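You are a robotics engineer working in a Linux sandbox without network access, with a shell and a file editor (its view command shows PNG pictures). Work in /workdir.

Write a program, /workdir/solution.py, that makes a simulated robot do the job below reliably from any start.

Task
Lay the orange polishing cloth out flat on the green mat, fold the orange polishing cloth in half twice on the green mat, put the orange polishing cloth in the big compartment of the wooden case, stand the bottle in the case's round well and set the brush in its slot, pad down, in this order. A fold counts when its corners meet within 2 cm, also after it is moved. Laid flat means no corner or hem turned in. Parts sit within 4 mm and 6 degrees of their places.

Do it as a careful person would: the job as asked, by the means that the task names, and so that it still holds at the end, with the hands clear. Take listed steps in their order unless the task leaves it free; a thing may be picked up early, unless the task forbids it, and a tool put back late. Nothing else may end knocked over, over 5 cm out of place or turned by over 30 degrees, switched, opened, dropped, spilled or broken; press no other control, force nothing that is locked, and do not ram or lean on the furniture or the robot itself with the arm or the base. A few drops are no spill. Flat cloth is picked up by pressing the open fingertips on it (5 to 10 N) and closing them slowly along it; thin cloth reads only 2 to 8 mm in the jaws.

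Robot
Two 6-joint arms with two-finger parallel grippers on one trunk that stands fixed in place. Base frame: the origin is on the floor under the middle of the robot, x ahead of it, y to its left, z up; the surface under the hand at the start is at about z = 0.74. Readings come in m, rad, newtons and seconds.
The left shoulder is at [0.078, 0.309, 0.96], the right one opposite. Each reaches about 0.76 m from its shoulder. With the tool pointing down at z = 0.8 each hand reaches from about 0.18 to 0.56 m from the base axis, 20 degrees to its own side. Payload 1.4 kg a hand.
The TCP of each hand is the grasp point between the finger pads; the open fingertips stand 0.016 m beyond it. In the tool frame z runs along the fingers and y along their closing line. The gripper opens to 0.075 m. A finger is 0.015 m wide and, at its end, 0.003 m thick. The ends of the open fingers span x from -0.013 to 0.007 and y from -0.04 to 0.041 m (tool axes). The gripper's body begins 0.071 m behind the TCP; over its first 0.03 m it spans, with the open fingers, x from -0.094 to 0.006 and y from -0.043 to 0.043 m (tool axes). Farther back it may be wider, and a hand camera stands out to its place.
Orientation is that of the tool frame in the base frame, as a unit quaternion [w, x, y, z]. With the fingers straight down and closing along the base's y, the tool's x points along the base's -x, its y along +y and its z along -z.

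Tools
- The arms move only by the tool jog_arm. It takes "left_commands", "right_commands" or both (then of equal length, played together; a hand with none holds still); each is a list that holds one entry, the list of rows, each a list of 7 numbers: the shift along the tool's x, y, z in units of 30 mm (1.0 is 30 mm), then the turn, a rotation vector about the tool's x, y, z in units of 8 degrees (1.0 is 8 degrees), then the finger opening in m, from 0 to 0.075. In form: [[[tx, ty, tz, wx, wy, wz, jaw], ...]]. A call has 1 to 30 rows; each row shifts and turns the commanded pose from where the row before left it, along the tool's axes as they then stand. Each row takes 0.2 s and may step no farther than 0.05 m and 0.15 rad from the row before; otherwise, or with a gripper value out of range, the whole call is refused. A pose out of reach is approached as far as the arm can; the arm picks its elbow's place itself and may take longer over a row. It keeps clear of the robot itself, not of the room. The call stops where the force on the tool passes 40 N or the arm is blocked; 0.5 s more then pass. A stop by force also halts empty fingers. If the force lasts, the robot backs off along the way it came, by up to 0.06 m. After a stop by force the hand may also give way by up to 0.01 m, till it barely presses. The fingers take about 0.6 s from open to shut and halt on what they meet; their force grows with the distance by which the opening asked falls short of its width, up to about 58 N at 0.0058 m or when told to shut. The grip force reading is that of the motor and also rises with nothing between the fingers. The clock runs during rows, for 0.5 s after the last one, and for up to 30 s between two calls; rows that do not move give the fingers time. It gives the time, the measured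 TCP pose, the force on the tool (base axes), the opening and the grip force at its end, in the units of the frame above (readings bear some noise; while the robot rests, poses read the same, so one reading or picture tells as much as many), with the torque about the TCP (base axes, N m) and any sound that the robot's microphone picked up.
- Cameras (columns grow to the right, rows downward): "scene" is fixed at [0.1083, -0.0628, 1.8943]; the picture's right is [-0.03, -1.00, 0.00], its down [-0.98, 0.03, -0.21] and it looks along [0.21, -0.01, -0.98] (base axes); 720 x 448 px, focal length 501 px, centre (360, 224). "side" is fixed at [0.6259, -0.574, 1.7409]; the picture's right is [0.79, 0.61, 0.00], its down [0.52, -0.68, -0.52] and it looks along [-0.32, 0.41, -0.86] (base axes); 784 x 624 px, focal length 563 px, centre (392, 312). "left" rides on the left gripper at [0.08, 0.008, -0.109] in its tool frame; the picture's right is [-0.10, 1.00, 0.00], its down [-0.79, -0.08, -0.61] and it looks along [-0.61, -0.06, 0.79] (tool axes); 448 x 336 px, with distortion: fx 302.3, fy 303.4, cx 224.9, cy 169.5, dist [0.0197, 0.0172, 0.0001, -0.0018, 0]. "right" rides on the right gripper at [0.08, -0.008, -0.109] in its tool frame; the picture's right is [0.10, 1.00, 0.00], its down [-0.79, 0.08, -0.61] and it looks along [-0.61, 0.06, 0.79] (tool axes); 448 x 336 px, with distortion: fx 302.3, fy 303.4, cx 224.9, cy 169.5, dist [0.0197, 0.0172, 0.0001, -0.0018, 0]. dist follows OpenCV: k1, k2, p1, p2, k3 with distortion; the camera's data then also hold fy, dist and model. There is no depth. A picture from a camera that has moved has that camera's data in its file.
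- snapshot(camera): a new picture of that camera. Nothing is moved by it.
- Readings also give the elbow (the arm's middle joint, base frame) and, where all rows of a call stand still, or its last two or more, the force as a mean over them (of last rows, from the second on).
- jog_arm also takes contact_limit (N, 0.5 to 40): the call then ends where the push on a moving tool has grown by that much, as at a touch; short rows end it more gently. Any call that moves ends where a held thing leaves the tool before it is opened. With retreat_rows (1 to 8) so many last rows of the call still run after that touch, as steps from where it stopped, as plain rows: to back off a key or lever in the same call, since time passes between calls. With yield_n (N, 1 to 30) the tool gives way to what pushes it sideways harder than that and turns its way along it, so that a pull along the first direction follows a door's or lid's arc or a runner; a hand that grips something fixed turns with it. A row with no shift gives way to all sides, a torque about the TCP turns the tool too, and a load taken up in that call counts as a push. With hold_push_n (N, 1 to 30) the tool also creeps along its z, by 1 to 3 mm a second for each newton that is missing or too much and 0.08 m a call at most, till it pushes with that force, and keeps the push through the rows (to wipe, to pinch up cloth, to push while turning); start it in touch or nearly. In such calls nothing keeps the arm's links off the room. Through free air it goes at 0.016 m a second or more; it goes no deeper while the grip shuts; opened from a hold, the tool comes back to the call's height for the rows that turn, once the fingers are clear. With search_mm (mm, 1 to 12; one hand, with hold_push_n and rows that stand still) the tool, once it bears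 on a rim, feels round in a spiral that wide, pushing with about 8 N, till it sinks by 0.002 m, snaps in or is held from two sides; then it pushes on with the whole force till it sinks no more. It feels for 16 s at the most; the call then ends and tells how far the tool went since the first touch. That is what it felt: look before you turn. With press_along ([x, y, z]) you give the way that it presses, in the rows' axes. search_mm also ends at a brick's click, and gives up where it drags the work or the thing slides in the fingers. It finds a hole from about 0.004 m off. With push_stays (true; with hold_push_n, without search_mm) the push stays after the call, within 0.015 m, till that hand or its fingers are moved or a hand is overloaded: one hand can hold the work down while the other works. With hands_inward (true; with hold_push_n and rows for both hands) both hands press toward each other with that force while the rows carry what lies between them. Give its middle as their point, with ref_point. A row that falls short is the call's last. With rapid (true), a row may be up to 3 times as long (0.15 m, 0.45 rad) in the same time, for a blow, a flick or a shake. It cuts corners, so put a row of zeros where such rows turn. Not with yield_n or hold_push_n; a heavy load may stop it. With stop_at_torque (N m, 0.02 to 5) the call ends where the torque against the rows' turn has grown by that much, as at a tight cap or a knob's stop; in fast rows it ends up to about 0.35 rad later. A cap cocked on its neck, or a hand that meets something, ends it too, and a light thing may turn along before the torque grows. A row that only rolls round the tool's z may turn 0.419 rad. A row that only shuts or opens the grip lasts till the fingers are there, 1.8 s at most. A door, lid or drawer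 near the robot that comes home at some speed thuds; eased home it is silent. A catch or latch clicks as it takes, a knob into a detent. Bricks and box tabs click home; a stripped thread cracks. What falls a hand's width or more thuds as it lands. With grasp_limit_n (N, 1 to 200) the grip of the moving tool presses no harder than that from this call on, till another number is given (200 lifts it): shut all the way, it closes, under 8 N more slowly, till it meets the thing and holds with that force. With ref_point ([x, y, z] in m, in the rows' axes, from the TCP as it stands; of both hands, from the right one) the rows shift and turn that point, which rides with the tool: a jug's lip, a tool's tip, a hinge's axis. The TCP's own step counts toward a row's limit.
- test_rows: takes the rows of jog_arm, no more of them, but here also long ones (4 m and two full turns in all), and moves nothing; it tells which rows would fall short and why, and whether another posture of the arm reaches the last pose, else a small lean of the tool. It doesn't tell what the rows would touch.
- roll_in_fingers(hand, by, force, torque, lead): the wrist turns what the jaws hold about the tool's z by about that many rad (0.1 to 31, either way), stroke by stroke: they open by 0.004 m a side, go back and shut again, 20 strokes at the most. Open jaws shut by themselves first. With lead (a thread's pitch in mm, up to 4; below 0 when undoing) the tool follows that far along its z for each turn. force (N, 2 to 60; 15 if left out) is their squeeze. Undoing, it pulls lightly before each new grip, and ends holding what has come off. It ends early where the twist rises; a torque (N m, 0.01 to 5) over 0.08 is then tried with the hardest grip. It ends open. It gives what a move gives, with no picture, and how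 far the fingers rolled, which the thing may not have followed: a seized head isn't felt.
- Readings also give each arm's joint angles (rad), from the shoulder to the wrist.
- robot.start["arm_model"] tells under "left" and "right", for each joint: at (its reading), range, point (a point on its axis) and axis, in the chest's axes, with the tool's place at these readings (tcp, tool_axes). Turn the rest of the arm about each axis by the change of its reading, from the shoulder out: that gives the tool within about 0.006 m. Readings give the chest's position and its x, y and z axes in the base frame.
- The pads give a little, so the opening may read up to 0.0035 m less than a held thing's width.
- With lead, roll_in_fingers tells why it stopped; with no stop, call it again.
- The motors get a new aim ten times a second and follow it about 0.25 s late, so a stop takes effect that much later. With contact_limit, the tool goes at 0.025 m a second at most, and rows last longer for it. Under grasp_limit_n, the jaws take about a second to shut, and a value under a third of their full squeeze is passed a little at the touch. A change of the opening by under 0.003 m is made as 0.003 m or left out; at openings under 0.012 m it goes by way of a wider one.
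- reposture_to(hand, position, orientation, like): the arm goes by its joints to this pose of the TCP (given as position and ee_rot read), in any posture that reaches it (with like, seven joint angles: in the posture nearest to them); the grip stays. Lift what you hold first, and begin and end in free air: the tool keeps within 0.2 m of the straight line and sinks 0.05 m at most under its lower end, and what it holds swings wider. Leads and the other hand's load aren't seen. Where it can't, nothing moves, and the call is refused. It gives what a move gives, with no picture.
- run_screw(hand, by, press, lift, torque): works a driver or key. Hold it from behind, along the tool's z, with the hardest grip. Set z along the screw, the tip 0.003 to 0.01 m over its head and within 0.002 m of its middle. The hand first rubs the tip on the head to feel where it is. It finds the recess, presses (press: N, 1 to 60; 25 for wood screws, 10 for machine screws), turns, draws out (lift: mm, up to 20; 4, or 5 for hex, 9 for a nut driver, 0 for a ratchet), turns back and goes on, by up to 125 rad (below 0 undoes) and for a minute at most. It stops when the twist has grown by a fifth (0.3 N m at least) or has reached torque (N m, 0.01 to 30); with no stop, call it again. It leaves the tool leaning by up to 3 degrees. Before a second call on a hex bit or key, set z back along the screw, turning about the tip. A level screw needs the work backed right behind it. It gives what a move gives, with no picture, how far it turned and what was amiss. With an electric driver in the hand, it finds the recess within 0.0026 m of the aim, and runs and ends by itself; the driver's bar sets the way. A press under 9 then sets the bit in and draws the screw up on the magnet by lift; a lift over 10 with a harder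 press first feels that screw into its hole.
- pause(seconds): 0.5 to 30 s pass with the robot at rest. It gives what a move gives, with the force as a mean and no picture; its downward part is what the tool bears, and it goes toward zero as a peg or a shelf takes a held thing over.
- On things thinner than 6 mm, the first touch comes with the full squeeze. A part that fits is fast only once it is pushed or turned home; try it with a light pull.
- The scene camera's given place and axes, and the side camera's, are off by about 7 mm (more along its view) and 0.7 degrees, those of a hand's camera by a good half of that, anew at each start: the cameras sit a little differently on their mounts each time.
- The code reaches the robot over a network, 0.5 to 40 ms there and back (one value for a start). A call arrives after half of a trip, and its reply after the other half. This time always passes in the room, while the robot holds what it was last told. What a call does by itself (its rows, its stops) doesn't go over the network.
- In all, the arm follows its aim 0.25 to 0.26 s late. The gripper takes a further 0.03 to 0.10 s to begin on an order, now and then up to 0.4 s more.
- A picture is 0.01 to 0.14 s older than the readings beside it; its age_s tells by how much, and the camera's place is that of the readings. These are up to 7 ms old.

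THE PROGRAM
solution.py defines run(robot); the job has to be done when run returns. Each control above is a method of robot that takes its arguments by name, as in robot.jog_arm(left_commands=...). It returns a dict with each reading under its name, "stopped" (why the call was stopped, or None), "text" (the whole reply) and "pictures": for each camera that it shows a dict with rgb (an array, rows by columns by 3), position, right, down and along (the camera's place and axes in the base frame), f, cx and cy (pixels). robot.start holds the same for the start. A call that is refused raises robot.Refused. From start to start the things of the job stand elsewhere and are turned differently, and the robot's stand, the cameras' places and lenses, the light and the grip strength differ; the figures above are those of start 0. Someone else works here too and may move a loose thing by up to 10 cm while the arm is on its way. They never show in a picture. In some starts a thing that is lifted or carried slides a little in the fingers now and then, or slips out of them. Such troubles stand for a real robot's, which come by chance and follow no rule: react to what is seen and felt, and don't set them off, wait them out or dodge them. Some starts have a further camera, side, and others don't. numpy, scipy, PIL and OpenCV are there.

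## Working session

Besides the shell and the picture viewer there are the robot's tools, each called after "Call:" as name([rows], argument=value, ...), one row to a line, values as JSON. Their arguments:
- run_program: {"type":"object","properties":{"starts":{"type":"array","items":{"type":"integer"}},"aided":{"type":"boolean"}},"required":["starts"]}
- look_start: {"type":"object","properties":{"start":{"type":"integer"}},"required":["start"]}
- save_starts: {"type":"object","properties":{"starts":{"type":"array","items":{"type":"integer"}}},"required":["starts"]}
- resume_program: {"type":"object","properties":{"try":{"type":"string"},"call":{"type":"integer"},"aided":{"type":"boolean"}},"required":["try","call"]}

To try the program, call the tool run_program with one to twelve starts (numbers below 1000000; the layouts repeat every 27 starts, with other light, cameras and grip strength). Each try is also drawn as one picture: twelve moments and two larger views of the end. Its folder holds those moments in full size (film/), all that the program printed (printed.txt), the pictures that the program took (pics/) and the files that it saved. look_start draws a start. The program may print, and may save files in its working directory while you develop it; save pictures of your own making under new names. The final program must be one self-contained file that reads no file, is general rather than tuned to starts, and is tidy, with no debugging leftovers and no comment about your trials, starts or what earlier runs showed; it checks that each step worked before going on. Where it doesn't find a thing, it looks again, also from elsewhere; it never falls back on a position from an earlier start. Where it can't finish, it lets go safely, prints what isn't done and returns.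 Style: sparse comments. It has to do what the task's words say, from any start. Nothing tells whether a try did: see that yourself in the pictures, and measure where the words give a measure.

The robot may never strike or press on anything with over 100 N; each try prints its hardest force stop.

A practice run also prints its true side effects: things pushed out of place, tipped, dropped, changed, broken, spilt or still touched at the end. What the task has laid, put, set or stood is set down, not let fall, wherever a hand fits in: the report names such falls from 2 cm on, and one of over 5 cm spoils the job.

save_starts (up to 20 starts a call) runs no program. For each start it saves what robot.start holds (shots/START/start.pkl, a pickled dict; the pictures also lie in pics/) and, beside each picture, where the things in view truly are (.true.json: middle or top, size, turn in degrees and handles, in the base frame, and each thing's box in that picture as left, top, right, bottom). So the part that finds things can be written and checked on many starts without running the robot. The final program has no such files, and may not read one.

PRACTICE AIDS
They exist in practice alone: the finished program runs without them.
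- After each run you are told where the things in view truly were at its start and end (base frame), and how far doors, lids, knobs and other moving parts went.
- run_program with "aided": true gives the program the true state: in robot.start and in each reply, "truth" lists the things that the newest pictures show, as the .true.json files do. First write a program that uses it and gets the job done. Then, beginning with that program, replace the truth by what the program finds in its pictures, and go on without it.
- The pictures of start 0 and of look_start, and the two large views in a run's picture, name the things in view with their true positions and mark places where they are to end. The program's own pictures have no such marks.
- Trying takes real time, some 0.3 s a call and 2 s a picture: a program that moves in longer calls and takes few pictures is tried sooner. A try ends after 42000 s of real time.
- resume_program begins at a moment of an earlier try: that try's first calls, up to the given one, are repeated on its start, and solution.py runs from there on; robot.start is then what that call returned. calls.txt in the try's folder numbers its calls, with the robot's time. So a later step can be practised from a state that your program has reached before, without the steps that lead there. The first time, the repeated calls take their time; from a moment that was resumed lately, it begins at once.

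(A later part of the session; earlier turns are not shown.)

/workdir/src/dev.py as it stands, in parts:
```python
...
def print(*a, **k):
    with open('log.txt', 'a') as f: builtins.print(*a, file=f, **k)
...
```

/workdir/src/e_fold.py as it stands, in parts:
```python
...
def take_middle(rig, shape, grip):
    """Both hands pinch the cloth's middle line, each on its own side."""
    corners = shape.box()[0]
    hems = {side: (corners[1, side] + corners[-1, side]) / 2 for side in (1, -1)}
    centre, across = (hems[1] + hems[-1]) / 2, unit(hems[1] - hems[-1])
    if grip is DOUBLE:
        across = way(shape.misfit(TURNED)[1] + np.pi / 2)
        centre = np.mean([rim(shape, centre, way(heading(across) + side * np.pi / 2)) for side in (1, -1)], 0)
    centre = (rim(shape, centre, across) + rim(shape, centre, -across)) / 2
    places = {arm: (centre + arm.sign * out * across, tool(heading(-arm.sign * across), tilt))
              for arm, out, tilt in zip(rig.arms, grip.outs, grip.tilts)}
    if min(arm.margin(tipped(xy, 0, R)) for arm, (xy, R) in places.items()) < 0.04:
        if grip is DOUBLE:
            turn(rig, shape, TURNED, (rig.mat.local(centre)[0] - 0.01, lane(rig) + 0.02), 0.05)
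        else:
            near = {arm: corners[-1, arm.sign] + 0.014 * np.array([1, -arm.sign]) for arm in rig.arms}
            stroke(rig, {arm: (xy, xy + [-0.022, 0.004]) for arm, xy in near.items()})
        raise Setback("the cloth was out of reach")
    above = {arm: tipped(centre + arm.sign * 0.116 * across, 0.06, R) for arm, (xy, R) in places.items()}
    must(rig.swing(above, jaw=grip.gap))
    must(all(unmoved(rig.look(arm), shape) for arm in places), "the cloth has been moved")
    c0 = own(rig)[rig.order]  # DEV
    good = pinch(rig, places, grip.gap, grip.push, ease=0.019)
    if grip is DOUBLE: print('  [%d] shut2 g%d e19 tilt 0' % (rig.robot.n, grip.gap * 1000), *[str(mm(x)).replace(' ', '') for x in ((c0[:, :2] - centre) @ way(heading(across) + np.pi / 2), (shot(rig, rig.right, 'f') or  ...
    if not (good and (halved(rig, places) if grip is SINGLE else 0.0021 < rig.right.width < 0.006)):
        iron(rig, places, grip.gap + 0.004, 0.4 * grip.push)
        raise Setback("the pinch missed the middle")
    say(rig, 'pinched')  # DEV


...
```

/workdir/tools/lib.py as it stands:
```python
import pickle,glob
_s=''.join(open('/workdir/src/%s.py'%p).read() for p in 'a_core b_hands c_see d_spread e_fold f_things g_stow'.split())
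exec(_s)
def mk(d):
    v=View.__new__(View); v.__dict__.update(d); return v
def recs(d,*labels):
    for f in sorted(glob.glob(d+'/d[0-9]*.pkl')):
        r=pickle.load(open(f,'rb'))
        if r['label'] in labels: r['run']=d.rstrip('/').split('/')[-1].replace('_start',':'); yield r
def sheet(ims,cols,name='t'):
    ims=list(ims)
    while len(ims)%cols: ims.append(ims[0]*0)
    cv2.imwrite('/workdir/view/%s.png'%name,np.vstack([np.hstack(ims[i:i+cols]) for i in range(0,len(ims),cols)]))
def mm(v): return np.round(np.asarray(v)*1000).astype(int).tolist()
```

Call:
run_program(starts=[54,55,56,57,59,60,62,63,64,66,75,80], aided=true)

```text
start 54: the program ran to its end; ended at 1012 s after 628 calls; force stops 1, the hardest at 53 N; side effects: none; picture: runs/205_start54/film.png
truly, at the start (base frame, m): orange polishing cloth middle [0.447, -0.444, 0.756], its own corners [[0.411, -0.342, 0.741], [0.452, -0.416, 0.741], [0.53, -0.51, 0.741], [0.487, -0.414, 0.741]], 26% lying open; green mat top [0.475, -0.155, 0.74], turned -90.0 degrees; big compartment of the wooden case top [0.435, 0.198, 0.75], turned -90.0 degrees; cleaner bottle middle [0.5, 0.435, 0.789], turned -43.0 degrees; record brush middle [0.399, 0.332, 0.76], turned -81.0 degrees; cleaning job tray middle [0.435, 0.21, 0.747], turned -90.0 degrees; wooden case middle [0.435, 0.168, 0.758], turned -90.0 degrees
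truly, at the end (base frame, m): orange polishing cloth middle [0.435, 0.191, 0.754], its own corners [[0.49, 0.121, 0.754], [0.492, 0.117, 0.756], [0.478, 0.12, 0.755], [0.484, 0.164, 0.775]], 29% lying open; green mat top [0.475, -0.155, 0.74], turned -90.0 degrees; big compartment of the wooden case top [0.433, 0.199, 0.75], turned -90.0 degrees; cleaner bottle middle [0.489, 0.084, 0.799], turned -89.0 degrees; record brush middle [0.405, 0.084, 0.765], turned -91.0 degrees; cleaning job tray middle [0.435, 0.21, 0.747], turned -90.0 degrees; wooden case middle [0.433, 0.169, 0.758], turned -90.0 degrees
truly, parts that move: channel one fader slides from 0 (shut) to 70 (open) mm: 0 at the start, 0 to 0 on the way, 0 at the end; channel two fader slides from 0 (shut) to 70 (open) mm: 8 at the start, 8 to 8 on the way, 8 at the end; channel three fader slides from 0 (shut) to 70 (open) mm: 4 at the start, 4 to 4 on the way, 4 at the end; channel four fader slides from 0 (shut) to 70 (open) mm: 0 at the start, 0 to 0 on the way, 0 at the end; rack amplifier power switch turns from -13 (shut) to 13 (open) degrees: -13 at the start, -13 to -13 on the way, -13 at the end

start 55: the program ran to its end; ended at 805 s after 505 calls; force stops 0; side effects: none; picture: runs/205_start55/film.png
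truly, at the start (base frame, m): orange polishing cloth middle [0.497, -0.466, 0.757], its own corners [[0.425, -0.378, 0.741], [0.483, -0.442, 0.741], [0.597, -0.46, 0.741], [0.466, -0.53, 0.741]], 27% lying open; green mat top [0.525, -0.155, 0.74], turned -90.0 degrees; big compartment of the wooden case top [0.485, 0.198, 0.75], turned -90.0 degrees; cleaner bottle middle [0.554, 0.421, 0.789], turned 162.0 degrees; record brush middle [0.449, 0.332, 0.76], turned -81.0 degrees; cleaning job tray middle [0.485, 0.21, 0.747], turned -90.0 degrees; wooden case middle [0.485, 0.168, 0.758], turned -90.0 degrees
truly, at the end (base frame, m): orange polishing cloth middle [0.485, 0.198, 0.753], its own corners [[0.544, 0.136, 0.753], [0.542, 0.14, 0.751], [0.54, 0.133, 0.758], [0.541, 0.132, 0.753]], 26% lying open; green mat top [0.525, -0.155, 0.74], turned -90.0 degrees; big compartment of the wooden case top [0.481, 0.197, 0.75], turned -91.0 degrees; cleaner bottle middle [0.536, 0.081, 0.799], turned 124.0 degrees; record brush middle [0.452, 0.081, 0.765], turned -91.0 degrees; cleaning job tray middle [0.485, 0.21, 0.747], turned -90.0 degrees; wooden case middle [0.481, 0.167, 0.758], turned -91.0 degrees
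truly, parts that move: channel one fader slides from 0 (shut) to 70 (open) mm: 0 at the start, 0 to 0 on the way, 0 at the end; channel two fader slides from 0 (shut) to 70 (open) mm: 8 at the start, 8 to 8 on the way, 8 at the end; channel three fader slides from 0 (shut) to 70 (open) mm: 4 at the start, 4 to 4 on the way, 4 at the end; channel four fader slides from 0 (shut) to 70 (open) mm: 0 at the start, 0 to 0 on the way, 0 at the end; channel five fader slides from 0 (shut) to 70 (open) mm: 8 at the start, 8 to 8 on the way, 8 at the end

start 56: the program ran to its end; ended at 944 s after 567 calls; force stops 0; side effects: none; picture: runs/205_start56/film.png
truly, at the start (base frame, m): orange polishing cloth middle [0.508, -0.236, 0.757], its own corners [[0.471, -0.146, 0.741], [0.516, -0.216, 0.741], [0.597, -0.288, 0.741], [0.5, -0.174, 0.776]], 23% lying open; green mat top [0.525, -0.005, 0.74], turned -90.0 degrees; big compartment of the wooden case top [0.485, 0.348, 0.75], turned -90.0 degrees; cleaner bottle middle [0.54, 0.547, 0.789], turned 124.0 degrees; record brush middle [0.449, 0.482, 0.76], turned -81.0 degrees; cleaning job tray middle [0.485, 0.36, 0.747], turned -90.0 degrees; wooden case middle [0.485, 0.318, 0.758], turned -90.0 degrees
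truly, at the end (base frame, m): orange polishing cloth middle [0.537, 0.077, 0.756], its own corners [[0.52, 0.114, 0.741], [0.549, 0.122, 0.752], [0.466, 0.027, 0.748], [0.515, -0.008, 0.752]], 19% lying open; green mat top [0.525, -0.005, 0.74], turned -90.0 degrees; big compartment of the wooden case top [0.481, 0.347, 0.75], turned -91.0 degrees; cleaner bottle middle [0.536, 0.231, 0.799], turned 89.0 degrees; record brush middle [0.452, 0.232, 0.765], turned -91.0 degrees; cleaning job tray middle [0.485, 0.36, 0.747], turned -90.0 degrees; wooden case middle [0.481, 0.317, 0.758], turned -91.0 degrees; channel one fader middle [0.485, -0.647, 0.789], slid to 0.0 (shut 0.0, open 0.07); channel two fader middle [0.481, -0.678, 0.789], slid to 0.008 (shut 0.0, open 0.07); channel three fader middle [0.466, -0.704, 0.789], slid to 0.004 (shut 0.0, open 0.07); channel four fader middle [0.451, -0.731, 0.789], slid to 0.0 (shut 0.0, open 0.07); channel five fader middle [0.447, -0.762, 0.789], slid to 0.008 (shut 0.0, open 0.07); channel six fader middle [0.432, -0.788, 0.789], slid to 0.004 (shut 0.0, open 0.07)
truly, parts that move: channel one fader slides from 0 (shut) to 70 (open) mm: 0 at the start, 0 to 0 on the way, 0 at the end; channel two fader slides from 0 (shut) to 70 (open) mm: 8 at the start, 8 to 8 on the way, 8 at the end; channel three fader slides from 0 (shut) to 70 (open) mm: 4 at the start, 4 to 4 on the way, 4 at the end; channel four fader slides from 0 (shut) to 70 (open) mm: 0 at the start, 0 to 0 on the way, 0 at the end; channel five fader slides from 0 (shut) to 70 (open) mm: 8 at the start, 8 to 8 on the way, 8 at the end; channel six fader slides from 0 (shut) to 70 (open) mm: 4 at the start, 4 to 4 on the way, 4 at the end

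start 57: the program ran to its end; ended at 856 s after 522 calls; force stops 0; side effects: none; picture: runs/205_start57/film.png
truly, at the start (base frame, m): orange polishing cloth middle [0.541, -0.464, 0.759], its own corners [[0.508, -0.372, 0.741], [0.549, -0.44, 0.741], [0.622, -0.532, 0.741], [0.56, -0.426, 0.76]], 24% lying open; green mat top [0.525, -0.155, 0.74], turned -90.0 degrees; big compartment of the wooden case top [0.485, 0.198, 0.75], turned -90.0 degrees; cleaner bottle middle [0.576, 0.42, 0.789], turned 148.0 degrees; record brush middle [0.449, 0.332, 0.76], turned -81.0 degrees; cleaning job tray middle [0.485, 0.21, 0.747], turned -90.0 degrees; wooden case middle [0.485, 0.168, 0.758], turned -90.0 degrees
truly, at the end (base frame, m): orange polishing cloth middle [0.479, 0.21, 0.755], its own corners [[0.506, 0.124, 0.751], [0.545, 0.157, 0.751], [0.549, 0.163, 0.756], [0.517, 0.141, 0.752]], 28% lying open; green mat top [0.525, -0.155, 0.74], turned -90.0 degrees; big compartment of the wooden case top [0.481, 0.198, 0.75], turned -91.0 degrees; cleaner bottle middle [0.536, 0.083, 0.799], turned 106.0 degrees; record brush middle [0.452, 0.084, 0.765], turned -91.0 degrees; cleaning job tray middle [0.485, 0.21, 0.747], turned -90.0 degrees; wooden case middle [0.481, 0.168, 0.758], turned -91.0 degrees
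truly, parts that move: channel one fader slides from 0 (shut) to 70 (open) mm: 0 at the start, 0 to 0 on the way, 0 at the end; channel three fader slides from 0 (shut) to 70 (open) mm: 4 at the start, 4 to 4 on the way, 4 at the end; channel four fader slides from 0 (shut) to 70 (open) mm: 0 at the start, 0 to 0 on the way, 0 at the end; channel six fader slides from 0 (shut) to 70 (open) mm: 4 at the start, 4 to 4 on the way, 4 at the end; effect fader slides from 0 (shut) to 70 (open) mm: 0 at the start, 0 to 0 on the way, 0 at the end

start 59: the program ran to its end; ended at 938 s after 579 calls; force stops 0; side effects: none; picture: runs/205_start59/film.png
truly, at the start (base frame, m): orange polishing cloth middle [0.467, -0.252, 0.757], its own corners [[0.46, -0.148, 0.741], [0.478, -0.227, 0.741], [0.526, -0.345, 0.741], [0.504, -0.221, 0.75]], 23% lying open; green mat top [0.475, 0.045, 0.74], turned -90.0 degrees; big compartment of the wooden case top [0.435, 0.398, 0.75], turned -90.0 degrees; cleaner bottle middle [0.495, 0.646, 0.789], turned -20.0 degrees; record brush middle [0.399, 0.532, 0.76], turned -81.0 degrees; cleaning job tray middle [0.435, 0.41, 0.747], turned -90.0 degrees; wooden case middle [0.435, 0.368, 0.758], turned -90.0 degrees
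truly, at the end (base frame, m): orange polishing cloth middle [0.467, 0.011, 0.742], its own corners [[0.593, 0.128, 0.758], [0.345, 0.138, 0.741], [0.337, -0.116, 0.745], [0.59, -0.114, 0.749]], 97% lying open; green mat top [0.475, 0.045, 0.74], turned -90.0 degrees; big compartment of the wooden case top [0.432, 0.398, 0.75], turned -91.0 degrees; cleaner bottle middle [0.485, 0.283, 0.799], turned -61.0 degrees; record brush middle [0.404, 0.283, 0.765], turned -91.0 degrees; wooden case middle [0.431, 0.368, 0.758], turned -91.0 degrees; cleaning job tray middle [0.435, 0.41, 0.747], turned -90.0 degrees; channel one fader middle [0.435, -0.597, 0.789], slid to 0.0 (shut 0.0, open 0.07); channel two fader middle [0.431, -0.628, 0.789], slid to 0.008 (shut 0.0, open 0.07); channel three fader middle [0.416, -0.654, 0.789], slid to 0.004 (shut 0.0, open 0.07); channel four fader middle [0.401, -0.681, 0.789], slid to 0.0 (shut 0.0, open 0.07); channel five fader middle [0.397, -0.712, 0.789], slid to 0.008 (shut 0.0, open 0.07); channel six fader middle [0.382, -0.738, 0.789], slid to 0.004 (shut 0.0, open 0.07); effect fader middle [0.367, -0.764, 0.789], slid to 0.0 (shut 0.0, open 0.07); group fader middle [0.355, -0.796, 0.789], slid to 0.0 (shut 0.0, open 0.07); mixer effect mute button middle [0.385, -0.79, 0.787], slid to -0.0 (shut 0.0, open 0.002)
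truly, parts that move: channel one fader slides from 0 (shut) to 70 (open) mm: 0 at the start, 0 to 0 on the way, 0 at the end; channel two fader slides from 0 (shut) to 70 (open) mm: 8 at the start, 8 to 8 on the way, 8 at the end; channel three fader slides from 0 (shut) to 70 (open) mm: 4 at the start, 4 to 4 on the way, 4 at the end; channel four fader slides from 0 (shut) to 70 (open) mm: 0 at the start, 0 to 0 on the way, 0 at the end; channel five fader slides from 0 (shut) to 70 (open) mm: 8 at the start, 8 to 8 on the way, 8 at the end; channel six fader slides from 0 (shut) to 70 (open) mm: 4 at the start, 4 to 4 on the way, 4 at the end; effect fader slides from 0 (shut) to 70 (open) mm: 0 at the start, 0 to 0 on the way, 0 at the end; group fader slides from 0 (shut) to 70 (open) mm: 0 at the start, 0 to 0 on the way, 0 at the end

start 60: the program ran to its end; ended at 1021 s after 648 calls; force stops 0; side effects: none; picture: runs/205_start60/film.png
truly, at the start (base frame, m): orange polishing cloth middle [0.467, -0.399, 0.757], its own corners [[0.415, -0.306, 0.741], [0.476, -0.368, 0.741], [0.572, -0.44, 0.741], [0.403, -0.442, 0.741]], 30% lying open; green mat top [0.475, -0.105, 0.74], turned -90.0 degrees; big compartment of the wooden case top [0.435, 0.248, 0.75], turned -90.0 degrees; cleaner bottle middle [0.499, 0.487, 0.789], turned 25.0 degrees; record brush middle [0.399, 0.382, 0.76], turned -81.0 degrees; cleaning job tray middle [0.435, 0.26, 0.747], turned -90.0 degrees; wooden case middle [0.435, 0.218, 0.758], turned -90.0 degrees
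truly, at the end (base frame, m): orange polishing cloth middle [0.481, -0.079, 0.742], its own corners [[0.566, -0.202, 0.743], [0.534, 0.049, 0.749], [0.347, 0.038, 0.741], [0.376, -0.204, 0.75]], 83% lying open; green mat top [0.475, -0.105, 0.74], turned -90.0 degrees; big compartment of the wooden case top [0.435, 0.248, 0.75], turned -90.0 degrees; cleaner bottle middle [0.469, 0.554, 0.789], turned 41.0 degrees; record brush middle [0.399, 0.382, 0.76], turned -81.0 degrees; cleaning job tray middle [0.435, 0.26, 0.747], turned -90.0 degrees; wooden case middle [0.435, 0.218, 0.758], turned -90.0 degrees; channel one fader middle [0.434, -0.747, 0.789], slid to 0.0 (shut 0.0, open 0.07); channel two fader middle [0.431, -0.778, 0.789], slid to 0.008 (shut 0.0, open 0.07); channel three fader middle [0.416, -0.805, 0.789], slid to 0.004 (shut 0.0, open 0.07)
truly, parts that move: channel one fader slides from 0 (shut) to 70 (open) mm: 0 at the start, 0 to 0 on the way, 0 at the end; channel two fader slides from 0 (shut) to 70 (open) mm: 8 at the start, 8 to 8 on the way, 8 at the end; channel three fader slides from 0 (shut) to 70 (open) mm: 4 at the start, 4 to 4 on the way, 4 at the end

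start 62: the program ran to its end; ended at 989 s after 617 calls; force stops 0; side effects: none; picture: runs/205_start62/film.png
truly, at the start (base frame, m): orange polishing cloth middle [0.462, -0.385, 0.754], its own corners [[0.44, -0.281, 0.741], [0.469, -0.356, 0.741], [0.56, -0.476, 0.741], [0.374, -0.395, 0.741]], 35% lying open; green mat top [0.425, -0.055, 0.74], turned -90.0 degrees; big compartment of the wooden case top [0.385, 0.298, 0.75], turned -90.0 degrees; cleaner bottle middle [0.453, 0.543, 0.789], turned -13.0 degrees; record brush middle [0.349, 0.432, 0.76], turned -81.0 degrees; cleaning job tray middle [0.385, 0.31, 0.747], turned -90.0 degrees; wooden case middle [0.385, 0.268, 0.758], turned -90.0 degrees
truly, at the end (base frame, m): orange polishing cloth middle [0.388, -0.017, 0.743], its own corners [[0.252, -0.059, 0.741], [0.507, -0.084, 0.742], [0.512, -0.076, 0.742], [0.266, -0.061, 0.75]], 49% lying open; green mat top [0.425, -0.055, 0.74], turned -90.0 degrees; big compartment of the wooden case top [0.382, 0.296, 0.75], turned -91.0 degrees; cleaner bottle middle [0.436, 0.18, 0.799], turned -63.0 degrees; record brush middle [0.353, 0.181, 0.765], turned -90.0 degrees; cleaning job tray middle [0.385, 0.31, 0.747], turned -90.0 degrees; wooden case middle [0.382, 0.266, 0.758], turned -91.0 degrees; channel one fader middle [0.384, -0.697, 0.789], slid to 0.0 (shut 0.0, open 0.07); channel two fader middle [0.381, -0.728, 0.789], slid to 0.008 (shut 0.0, open 0.07); channel three fader middle [0.366, -0.755, 0.789], slid to 0.004 (shut 0.0, open 0.07); channel four fader middle [0.351, -0.781, 0.789], slid to 0.0 (shut 0.0, open 0.07); channel five fader middle [0.347, -0.812, 0.789], slid to 0.008 (shut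 0.0, open 0.07)
truly, parts that move: channel one fader slides from 0 (shut) to 70 (open) mm: 0 at the start, 0 to 0 on the way, 0 at the end; channel two fader slides from 0 (shut) to 70 (open) mm: 8 at the start, 8 to 8 on the way, 8 at the end; channel three fader slides from 0 (shut) to 70 (open) mm: 4 at the start, 4 to 4 on the way, 4 at the end; channel four fader slides from 0 (shut) to 70 (open) mm: 0 at the start, 0 to 0 on the way, 0 at the end; channel five fader slides from 0 (shut) to 70 (open) mm: 8 at the start, 8 to 8 on the way, 8 at the end; channel six fader slides from 0 (shut) to 70 (open) mm: 4 at the start, 4 to 4 on the way, 4 at the end; effect fader slides from 0 (shut) to 70 (open) mm: 0 at the start, 0 to 0 on the way, 0 at the end

start 63: the program ran to its end; ended at 1030 s after 619 calls; force stops 0; side effects: none; picture: runs/205_start63/film.png
truly, at the start (base frame, m): orange polishing cloth middle [0.479, -0.374, 0.756], its own corners [[0.497, -0.263, 0.741], [0.505, -0.345, 0.741], [0.541, -0.465, 0.741], [0.406, -0.353, 0.741]], 30% lying open; green mat top [0.525, -0.105, 0.74], turned -90.0 degrees; big compartment of the wooden case top [0.485, 0.248, 0.75], turned -90.0 degrees; cleaner bottle middle [0.486, 0.496, 0.789], turned -94.0 degrees; record brush middle [0.449, 0.382, 0.76], turned -81.0 degrees; cleaning job tray middle [0.485, 0.26, 0.747], turned -90.0 degrees; wooden case middle [0.485, 0.218, 0.758], turned -90.0 degrees
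truly, at the end (base frame, m): orange polishing cloth middle [0.499, -0.057, 0.744], its own corners [[0.618, -0.015, 0.741], [0.414, 0.073, 0.742], [0.38, -0.17, 0.743], [0.619, -0.173, 0.742]], 78% lying open; green mat top [0.525, -0.105, 0.74], turned -90.0 degrees; big compartment of the wooden case top [0.485, 0.248, 0.75], turned -90.0 degrees; cleaner bottle middle [0.442, 0.559, 0.789], turned -117.0 degrees; record brush middle [0.449, 0.382, 0.76], turned -81.0 degrees; cleaning job tray middle [0.485, 0.26, 0.747], turned -90.0 degrees; wooden case middle [0.485, 0.218, 0.758], turned -90.0 degrees; channel one fader middle [0.484, -0.748, 0.789], slid to 0.0 (shut 0.0, open 0.07)
truly, parts that move: channel one fader slides from 0 (shut) to 70 (open) mm: 0 at the start, 0 to 0 on the way, 0 at the end

start 64: the program ran to its end; ended at 947 s after 536 calls; force stops 0; side effects: none; picture: runs/205_start64/film.png
truly, at the start (base frame, m): orange polishing cloth middle [0.471, -0.449, 0.757], its own corners [[0.434, -0.355, 0.741], [0.466, -0.429, 0.741], [0.555, -0.503, 0.741], [0.5, -0.4, 0.745]], 27% lying open; green mat top [0.475, -0.105, 0.74], turned -90.0 degrees; big compartment of the wooden case top [0.435, 0.248, 0.75], turned -90.0 degrees; cleaner bottle middle [0.495, 0.382, 0.794], turned -75.0 degrees; record brush middle [0.399, 0.382, 0.76], turned -81.0 degrees; cleaning job tray middle [0.435, 0.26, 0.747], turned -90.0 degrees; wooden case middle [0.435, 0.218, 0.758], turned -90.0 degrees
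truly, at the end (base frame, m): orange polishing cloth middle [0.542, -0.106, 0.75], its own corners [[0.614, 0.017, 0.754], [0.563, -0.168, 0.761], [0.591, -0.239, 0.752], [0.514, -0.1, 0.768]], 32% lying open; green mat top [0.475, -0.105, 0.74], turned -90.0 degrees; big compartment of the wooden case top [0.432, 0.249, 0.75], turned -91.0 degrees; cleaner bottle middle [0.486, 0.134, 0.799], turned -106.0 degrees; record brush middle [0.403, 0.134, 0.765], turned -90.0 degrees; cleaning job tray middle [0.435, 0.26, 0.747], turned -90.0 degrees; wooden case middle [0.432, 0.219, 0.758], turned -91.0 degrees; channel one fader middle [0.434, -0.747, 0.789], slid to 0.0 (shut 0.0, open 0.07); channel two fader middle [0.431, -0.778, 0.789], slid to 0.008 (shut 0.0, open 0.07)
truly, parts that move: channel one fader slides from 0 (shut) to 70 (open) mm: 0 at the start, 0 to 0 on the way, 0 at the end; channel two fader slides from 0 (shut) to 70 (open) mm: 8 at the start, 8 to 8 on the way, 8 at the end; channel three fader slides from 0 (shut) to 70 (open) mm: 4 at the start, 4 to 4 on the way, 4 at the end; channel four fader slides from 0 (shut) to 70 (open) mm: 0 at the start, 0 to 0 on the way, 0 at the end

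start 66: the program ran to its end; ended at 816 s after 521 calls; force stops 1, the hardest at 50 N; side effects: none; picture: runs/205_start66/film.png
truly, at the start (base frame, m): orange polishing cloth middle [0.416, -0.271, 0.757], its own corners [[0.419, -0.165, 0.741], [0.415, -0.247, 0.741], [0.467, -0.361, 0.741], [0.456, -0.253, 0.741]], 25% lying open; green mat top [0.475, -0.005, 0.74], turned -90.0 degrees; big compartment of the wooden case top [0.435, 0.348, 0.75], turned -90.0 degrees; cleaner bottle middle [0.472, 0.583, 0.789], turned -25.0 degrees; record brush middle [0.399, 0.482, 0.76], turned -81.0 degrees; cleaning job tray middle [0.435, 0.36, 0.747], turned -90.0 degrees; wooden case middle [0.435, 0.318, 0.758], turned -90.0 degrees
truly, at the end (base frame, m): orange polishing cloth middle [0.43, 0.342, 0.754], its own corners [[0.474, 0.264, 0.757], [0.477, 0.289, 0.761], [0.456, 0.265, 0.768], [0.465, 0.265, 0.77]], 28% lying open; green mat top [0.475, -0.005, 0.74], turned -90.0 degrees; big compartment of the wooden case top [0.432, 0.348, 0.75], turned -91.0 degrees; cleaner bottle middle [0.486, 0.231, 0.799], turned -69.0 degrees; record brush middle [0.403, 0.232, 0.765], turned -91.0 degrees; cleaning job tray middle [0.435, 0.36, 0.747], turned -90.0 degrees; wooden case middle [0.431, 0.318, 0.758], turned -91.0 degrees; channel one fader middle [0.435, -0.647, 0.789], slid to 0.0 (shut 0.0, open 0.07); channel two fader middle [0.431, -0.678, 0.789], slid to 0.008 (shut 0.0, open 0.07); channel three fader middle [0.416, -0.705, 0.789], slid to 0.004 (shut 0.0, open 0.07); channel four fader middle [0.401, -0.731, 0.789], slid to 0.0 (shut 0.0, open 0.07); channel five fader middle [0.397, -0.762, 0.789], slid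 to 0.008 (shut 0.0, open 0.07); channel six fader middle [0.382, -0.788, 0.789], slid to 0.004 (shut 0.0, open 0.07)
truly, parts that move: channel one fader slides from 0 (shut) to 70 (open) mm: 0 at the start, 0 to 0 on the way, 0 at the end; channel two fader slides from 0 (shut) to 70 (open) mm: 8 at the start, 8 to 8 on the way, 8 at the end; channel three fader slides from 0 (shut) to 70 (open) mm: 4 at the start, 4 to 4 on the way, 4 at the end; channel four fader slides from 0 (shut) to 70 (open) mm: 0 at the start, 0 to 0 on the way, 0 at the end; channel five fader slides from 0 (shut) to 70 (open) mm: 8 at the start, 8 to 8 on the way, 8 at the end; channel six fader slides from 0 (shut) to 70 (open) mm: 4 at the start, 4 to 4 on the way, 4 at the end; effect fader slides from 0 (shut) to 70 (open) mm: 0 at the start, 0 to 0 on the way, 0 at the end

start 75: the program ran to its end; ended at 944 s after 584 calls; force stops 0; side effects: none; picture: runs/205_start75/film.png
truly, at the start (base frame, m): orange polishing cloth middle [0.498, -0.327, 0.757], its own corners [[0.483, -0.223, 0.741], [0.485, -0.309, 0.741], [0.556, -0.415, 0.741], [0.536, -0.292, 0.741]], 26% lying open; green mat top [0.575, -0.055, 0.74], turned -90.0 degrees; big compartment of the wooden case top [0.535, 0.298, 0.75], turned -90.0 degrees; cleaner bottle middle [0.585, 0.518, 0.789], turned -89.0 degrees; record brush middle [0.499, 0.432, 0.76], turned -81.0 degrees; cleaning job tray middle [0.535, 0.31, 0.747], turned -90.0 degrees
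truly, at the end (base frame, m): orange polishing cloth middle [0.566, -0.019, 0.744], its own corners [[0.683, 0.102, 0.742], [0.685, -0.141, 0.741], [0.431, -0.128, 0.748], [0.452, 0.032, 0.741]], 83% lying open; green mat top [0.575, -0.055, 0.74], turned -90.0 degrees; big compartment of the wooden case top [0.532, 0.296, 0.75], turned -91.0 degrees; cleaner bottle middle [0.587, 0.181, 0.799], turned -124.0 degrees; record brush middle [0.503, 0.181, 0.765], turned -91.0 degrees; cleaning job tray middle [0.535, 0.31, 0.747], turned -90.0 degrees; wooden case middle [0.532, 0.266, 0.758], turned -91.0 degrees; channel one fader middle [0.534, -0.698, 0.789], slid to 0.0 (shut 0.0, open 0.07)
truly, parts that move: channel one fader slides from 0 (shut) to 70 (open) mm: 0 at the start, 0 to 0 on the way, 0 at the end; channel two fader slides from 0 (shut) to 70 (open) mm: 8 at the start, 8 to 8 on the way, 8 at the end; channel three fader slides from 0 (shut) to 70 (open) mm: 4 at the start, 4 to 4 on the way, 4 at the end; channel four fader slides from 0 (shut) to 70 (open) mm: 0 at the start, 0 to 0 on the way, 0 at the end; channel five fader slides from 0 (shut) to 70 (open) mm: 8 at the start, 8 to 8 on the way, 8 at the end; channel six fader slides from 0 (shut) to 70 (open) mm: 4 at the start, 4 to 4 on the way, 4 at the end; effect fader slides from 0 (shut) to 70 (open) mm: 0 at the start, 0 to 0 on the way, 0 at the end; group fader slides from 0 (shut) to 70 (open) mm: 0 at the start, 0 to 0 on the way, 0 at the end

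start 80: the program ran to its end; ended at 1034 s after 606 calls; force stops 1, the hardest at 40 N; side effects: none; picture: runs/205_start80/film.png
truly, at the start (base frame, m): orange polishing cloth middle [0.49, -0.536, 0.752], its own corners [[0.504, -0.432, 0.741], [0.511, -0.514, 0.741], [0.526, -0.588, 0.694], [0.519, -0.53, 0.752]], 20% lying open; green mat top [0.525, -0.155, 0.74], turned -90.0 degrees; big compartment of the wooden case top [0.485, 0.198, 0.75], turned -90.0 degrees; cleaner bottle middle [0.545, 0.332, 0.794], turned -75.0 degrees; record brush middle [0.449, 0.332, 0.76], turned -81.0 degrees; cleaning job tray middle [0.485, 0.21, 0.747], turned -90.0 degrees; wooden case middle [0.485, 0.168, 0.758], turned -90.0 degrees
truly, at the end (base frame, m): orange polishing cloth middle [0.494, -0.111, 0.743], its own corners [[0.62, -0.012, 0.741], [0.397, 0.005, 0.758], [0.38, -0.24, 0.742], [0.615, -0.231, 0.755]], 92% lying open; green mat top [0.525, -0.155, 0.74], turned -90.0 degrees; big compartment of the wooden case top [0.485, 0.203, 0.75], turned -90.0 degrees; cleaner bottle middle [0.514, 0.361, 0.794], turned -156.0 degrees; record brush middle [0.448, 0.337, 0.76], turned -81.0 degrees; cleaning job tray middle [0.485, 0.216, 0.747], turned -89.0 degrees; wooden case middle [0.485, 0.173, 0.758], turned -90.0 degrees
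truly, parts that move: channel one fader slides from 0 (shut) to 70 (open) mm: 0 at the start, 0 to 0 on the way, 0 at the end; channel two fader slides from 0 (shut) to 70 (open) mm: 8 at the start, 8 to 8 on the way, 8 at the end; channel three fader slides from 0 (shut) to 70 (open) mm: 4 at the start, 4 to 4 on the way, 4 at the end; channel four fader slides from 0 (shut) to 70 (open) mm: 0 at the start, 0 to 0 on the way, 0 at the end; channel five fader slides from 0 (shut) to 70 (open) mm: 8 at the start, 8 to 8 on the way, 8 at the end
```

```bash
cd /workdir; python3 tools/f4.py '205_*' | sed 's/the pinch missed the m/miss/g; s/the force on the tool passed its lim/force/'
```

```text
205_start54 STOP152 (left hand): forcei 
  flat@466,774s sk6,-6 off(4,-14)(4,0) g64 [-16,-23,23,19] [7,6,17,14] w2429 SQ 28/36 [[25,2,21],[6,-2,-2],[-3,-2,-1]] MAT 30/37 m13 [136,133] w16:43 !pack the left hand did not  w19:47 BAY 47/50 m11 AGAIN(the cloth does not l)
205_start55 
  flat@128,196s sk6,-4 !fold_once the cloth was out of r off(-15,2)(-15,-1) !fold_twice the cloth was out of r g64 [-42,-30,35,33] [-4,1,3,0] w2630 SQ 17/19 [[0,-8,1],[4,-17,-7],[2,-16,-6]] MAT 18/20 m18 [133,130] AGAIN(the corners do not m) 
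  flat@334,532s sk0,-3 off(2,3)(-7,13) !fold_twice the cloth was out of r g64 [-19,-21,30,26] [10,9,-2,-1] w7585 !fold_twice miss g64 [-11,-21,27,23] [16,12,4,4] w2529 SQ 32/32 [[1,1,5],[27,-17,2],[6,-6,0]] MAT 32/32 m15 [137,134] w23:24 BAY 9/11 m5
205_start56
205_start57 
  flat@129,198s sk6,-5 off(3,5)(-14,6) g64 [-12,-15,31,20] [4,3,2,5] w8627 SQ 28/28 [[-1,1,1],[26,-6,-2],[3,7,-2]] MAT 28/28 m13 [135,129] w16:27 !pack the left hand did not  w16:30 !pack the left hand did not  w11:38 !pack the left hand did not  w11:39 !pack the left hand did not  AGAIN(the hands did not ge) 
  flat@365,601s sk6,-2 !fold_once the cloth was out of r off(0,0)(1,1) g64 [-32,-32,30,5] [-11,-11,12,29] w2059 SQ 55/55 [[1,-2,5],[5,21,0],[-25,46,0]] MAT 53/53 m15 [143,149] w31:57 BAY 59/59 m17 AGAIN(the cloth does not l)
205_start59 
  flat@286,457s sk11,-5 off(-9,13)(-8,1) g64 [-13,-13,50,25] [18,19,3,6] w2424 SQ 59/59 [[7,-14,-2],[47,-35,-9],[26,-31,-9]] MAT 58/58 m16 [137,156] w36:54 BAY 45/46 m19 AGAIN(the cloth does not l)
205_start60 
  flat@282,439s sk1,-11,-6 off(-5,-4)(-2,-3) g64 [-9,-16,37,31] [9,8,-6,-4] w7032 SQ 54/54 [[15,-9,-2],[46,-28,-2],[36,-20,-1]] MAT 53/53 m15 [137,154] w16:52 !pack the left hand did not  w16:52 !pack the left hand did not  w16:51 !pack the left hand did not  w16:51 !pack the left hand did not  AGAIN(the hands did not ge) EXC the bottle would not go into its place []
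205_start62 
  flat@128,189s sk4,-4 off(-9,10)(-16,4) g64 [-16,-26,33,26] [10,12,6,7] w2232 SQ 33/33 [[0,-6,5],[30,-14,0],[9,3,0]] MAT 32/32 m14 [130,139] w32:25 BAY 7/11 m5 
  flat@300,466s sk1,-8 off(-4,2)(-7,1) g64 [-19,-31,33,23] [8,5,5,12] w2428 SQ 33/33 [[12,-11,3],[29,-14,1],[3,7,-1]] MAT 33/33 m16 [131,140] AGAIN(the corners do not m) 
  flat@455,722s sk3,-6 off(0,-6)(0,0) g64 [-17,-27,19,17] [0,-2,18,18] w2106 !fold_twice miss g64 [-20,-21,20,14] [11,9,10,13] w2500 !fold_twice miss g64 [-19,-20,21,17] [10,9,5,8] w2698 !fold_twice miss g64 [-20,-21,23,21] [6,5,6,8] w2500 !fold_twice miss AGAIN(the hands did not ge)
205_start63 
  flat@129,203s sk5,-5 off(-8,5)(-5,3) !fold_twice the cloth was out of r g64 [-21,-31,29,24] [13,-2,6,8] w2421 !fold_twice miss g64 [-16,-21,25,24] [2,1,0,0] w2421 !fold_twice miss g64 [-22,-25,22,24] [0,1,6,6] w2421 !fold_twice miss AGAIN(the hands did not ge) 
  flat@307,523s sk2,-1 off(-8,-6)(1,-3) !fold_twice the cloth was out of r g64 [-14,-31,33,32] [10,5,-10,-7] w2127 SQ 59/59 [[27,-21,6],[44,-39,0],[39,-36,0]] MAT 59/59 m18 [156,143] AGAIN(the corners do not m) EXC the bottle would not go into its place []
205_start64
205_start66 STOP94 (right hand): force 
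  flat@179,288s sk4,-1 off(2,6)(-1,1) g64 [-13,-19,35,19] [11,8,-10,-4] w1930 SQ 41/41 [[3,4,0],[32,-25,-3],[10,-17,-3]] MAT 42/42 m14 [138,145] w30:38 BAY 21/21 m6 
  flat@353,550s sk4,-1 off(-4,-3)(-2,-3) g64 [-19,-22,17,18] [9,9,-3,-1] w2304 !fold_twice miss g64 [-20,-25,18,16] [5,2,11,13] w4133 SQ 18/19 [[14,-8,3],[5,-3,0],[0,4,0]] MAT 18/18 m14 [134,137] w19:30 BAY 33/33 m10 AGAIN(the cloth does not l)
205_start75
205_start80 STOP200 (left hand): forcei EXC the bottle would not go into its place []
```

```bash
cd /workdir && for d in runs/205_*; do grep -E 'shut2|hang2|free2|wedged|\] bay' $d/log.txt | sed "s|^|${d#runs/205_start} |" | sed -E 's/ b \[[^]]*\]//; s/ +/ /g; s/g64 e19 tilt 0 //' | cut -c1-110; done
```

```text
54 [510] shut2 [127,111,-125,-126] [-16,-23,23,19] [7,6,17,14] w 2429
54 [514] hang2 36/46 [[-24,-9,34],[11,0,6],[0,-4,0]]
54 [518] free2 28/36 [[25,2,21],[6,-2,-2],[-3,-2,-1]]
54 [549] wedged 0.15 w16 43/46 [[38,-4,17],[3,-6,-3],[-5,-6,0]]
54 [561] wedged 0.15 w19 47/50 [[42,-5,17],[3,-9,-2],[-4,-9,0]]
54 [563] bay 46/49 [[43,-6,19],[2,-12,-1],[-2,-13,1]]
55 [191] shut2 [124,123,-124,-125] [-42,-30,35,33] [-4,1,3,0] w 2630
55 [195] hang2 15/16 [[2,-12,-3],[13,-8,-5],[7,-8,-7]]
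55 [199] free2 17/19 [[0,-8,1],[4,-17,-7],[2,-16,-6]]
55 [388] shut2 [125,127,-117,-129] [-19,-21,30,26] [10,9,-2,-1] w 7585
55 [405] shut2 [118,131,-117,-133] [-11,-21,27,23] [16,12,4,4] w 2529
55 [409] hang2 22/29 [[-4,-2,4],[13,-13,23],[18,-2,0]]
55 [413] free2 32/32 [[1,1,5],[27,-17,2],[6,-6,0]]
55 [442] wedged 0.30 w23 24/24 [[1,-1,5],[21,-12,0],[3,-6,-1]]
55 [444] bay 8/10 [[0,1,5],[7,-2,-2],[3,-3,-1]]
57 [172] shut2 [119,124,-123,-129] [-12,-15,31,20] [4,3,2,5] w 8627
57 [176] hang2 30/32 [[-1,-8,5],[24,1,15],[21,12,-6]]
57 [180] free2 28/28 [[-1,1,1],[26,-6,-2],[3,7,-2]]
57 [209] wedged 0.30 w16 27/27 [[17,-11,0],[22,-6,-3],[-1,7,-3]]
57 [221] wedged 0.30 w16 30/31 [[21,-15,0],[21,-8,-3],[-1,6,-3]]
57 [233] wedged 0.35 w11 38/38 [[28,-18,-1],[21,-7,-3],[-2,6,-3]]
57 [245] wedged 0.35 w11 39/39 [[29,-20,1],[21,-9,-3],[-1,5,-3]]
57 [417] shut2 [122,121,-124,-126] [-32,-32,30,5] [-11,-11,12,29] w 2059
57 [421] hang2 31/48 [[-7,0,6],[5,17,4],[-5,31,-30]]
57 [425] free2 55/55 [[1,-2,5],[5,21,0],[-25,46,0]]
57 [454] wedged 0.30 w31 57/58 [[4,-3,6],[-8,17,0],[-39,35,0]]
57 [456] bay 59/59 [[7,-3,6],[-17,28,1],[-34,39,0]]
59 [330] shut2 [125,124,-118,-120] [-13,-13,50,25] [18,19,3,6] w 2424
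59 [334] hang2 53/58 [[-23,-14,17],[28,-28,40],[16,-34,22]]
59 [338] free2 59/59 [[7,-14,-2],[47,-35,-9],[26,-31,-9]]
59 [369] wedged 0.00 w36 54/55 [[15,-16,-2],[44,-31,-10],[29,-28,-10]]
59 [371] bay 45/47 [[25,-25,3],[35,-29,-10],[31,-28,-9]]
60 [325] shut2 [127,121,-129,-126] [-9,-16,37,31] [9,8,-6,-4] w 7032
60 [329] hang2 35/52 [[6,-8,19],[26,-23,39],[2,-13,34]]
60 [333] free2 54/54 [[15,-9,-2],[46,-28,-2],[36,-20,-1]]
60 [362] wedged 0.00 w16 52/52 [[31,-13,-1],[45,-27,-1],[34,-20,-1]]
60 [374] wedged 0.00 w16 52/52 [[34,-15,0],[44,-28,-1],[33,-21,-1]]
60 [386] wedged 0.00 w16 51/51 [[37,-18,0],[43,-27,-1],[33,-21,-1]]
60 [398] wedged 0.00 w16 51/51 [[38,-21,0],[42,-28,-1],[32,-21,-1]]
62 [171] shut2 [124,129,-125,-129] [-16,-26,33,26] [10,12,6,7] w 2232
62 [175] hang2 32/33 [[-25,-7,10],[6,-13,19],[1,3,0]]
62 [179] free2 33/33 [[0,-6,5],[30,-14,0],[9,3,0]]
62 [208] wedged 0.00 w32 25/25 [[4,-8,7],[19,-9,0],[-2,5,0]]
62 [210] bay 9/12 [[0,-6,7],[0,-1,-1],[-3,2,-1]]
62 [343] shut2 [128,127,-125,-126] [-19,-31,33,23] [8,5,5,12] w 2428
62 [347] hang2 41/44 [[5,-14,13],[38,-16,15],[8,8,-2]]
62 [351] free2 33/33 [[12,-11,3],[29,-14,1],[3,7,-1]]
62 [499] shut2 [129,123,-124,-123] [-17,-27,19,17] [0,-2,18,18] w 2106
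62 [518] shut2 [132,117,-127,-120] [-20,-21,20,14] [11,9,10,13] w 2500
62 [535] shut2 [132,117,-128,-122] [-19,-20,21,17] [10,9,5,8] w 2698
62 [552] shut2 [131,118,-129,-124] [-20,-21,23,21] [6,5,6,8] w 2500
63 [183] shut2 [127,127,-120,-123] [-21,-31,29,24] [13,-2,6,8] w 2421
63 [200] shut2 [119,116,-115,-122] [-16,-21,25,24] [2,1,0,0] w 2421
63 [217] shut2 [119,118,-111,-120] [-22,-25,22,24] [0,1,6,6] w 2421
63 [361] shut2 [133,124,-122,-119] [-14,-31,33,32] [10,5,-10,-7] w 2127
63 [365] hang2 53/60 [[6,-28,28],[36,-39,27],[38,-30,23]]
63 [369] free2 59/59 [[27,-21,6],[44,-39,0],[39,-36,0]]
66 [223] shut2 [124,126,-124,-126] [-13,-19,35,19] [11,8,-10,-4] w 1930
66 [227] hang2 52/54 [[0,21,7],[30,-22,19],[6,-15,1]]
66 [231] free2 41/41 [[3,4,0],[32,-25,-3],[10,-17,-3]]
66 [262] wedged 0.00 w30 38/38 [[12,-1,2],[29,-23,0],[7,-16,0]]
66 [264] bay 21/21 [[9,0,2],[14,-15,-3],[4,-13,-3]]
66 [396] shut2 [127,122,-126,-123] [-19,-22,17,18] [9,9,-3,-1] w 2304
66 [413] shut2 [129,120,-126,-121] [-20,-25,18,16] [5,2,11,13] w 4133
66 [417] hang2 34/37 [[-2,-6,15],[31,1,1],[12,5,-3]]
66 [421] free2 18/19 [[14,-8,3],[5,-3,0],[0,4,0]]
66 [450] wedged 0.00 w19 30/30 [[29,-6,4],[6,-13,-3],[0,-7,-3]]
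66 [452] bay 33/34 [[25,-21,-8],[0,-18,-11],[0,-9,2]]
```

```bash
cd /workdir && S=0.3 G=1 python3 tools/fp.py f 4 400 205_start62:168:182 205_start57:172:186 205_start60:322:338 205_start59:326:340 205_start66:220:232 && python3 -c "
import cv2; print(cv2.imread('view/t.png').shape)"
```

```text
(1200, 1600, 3)
```

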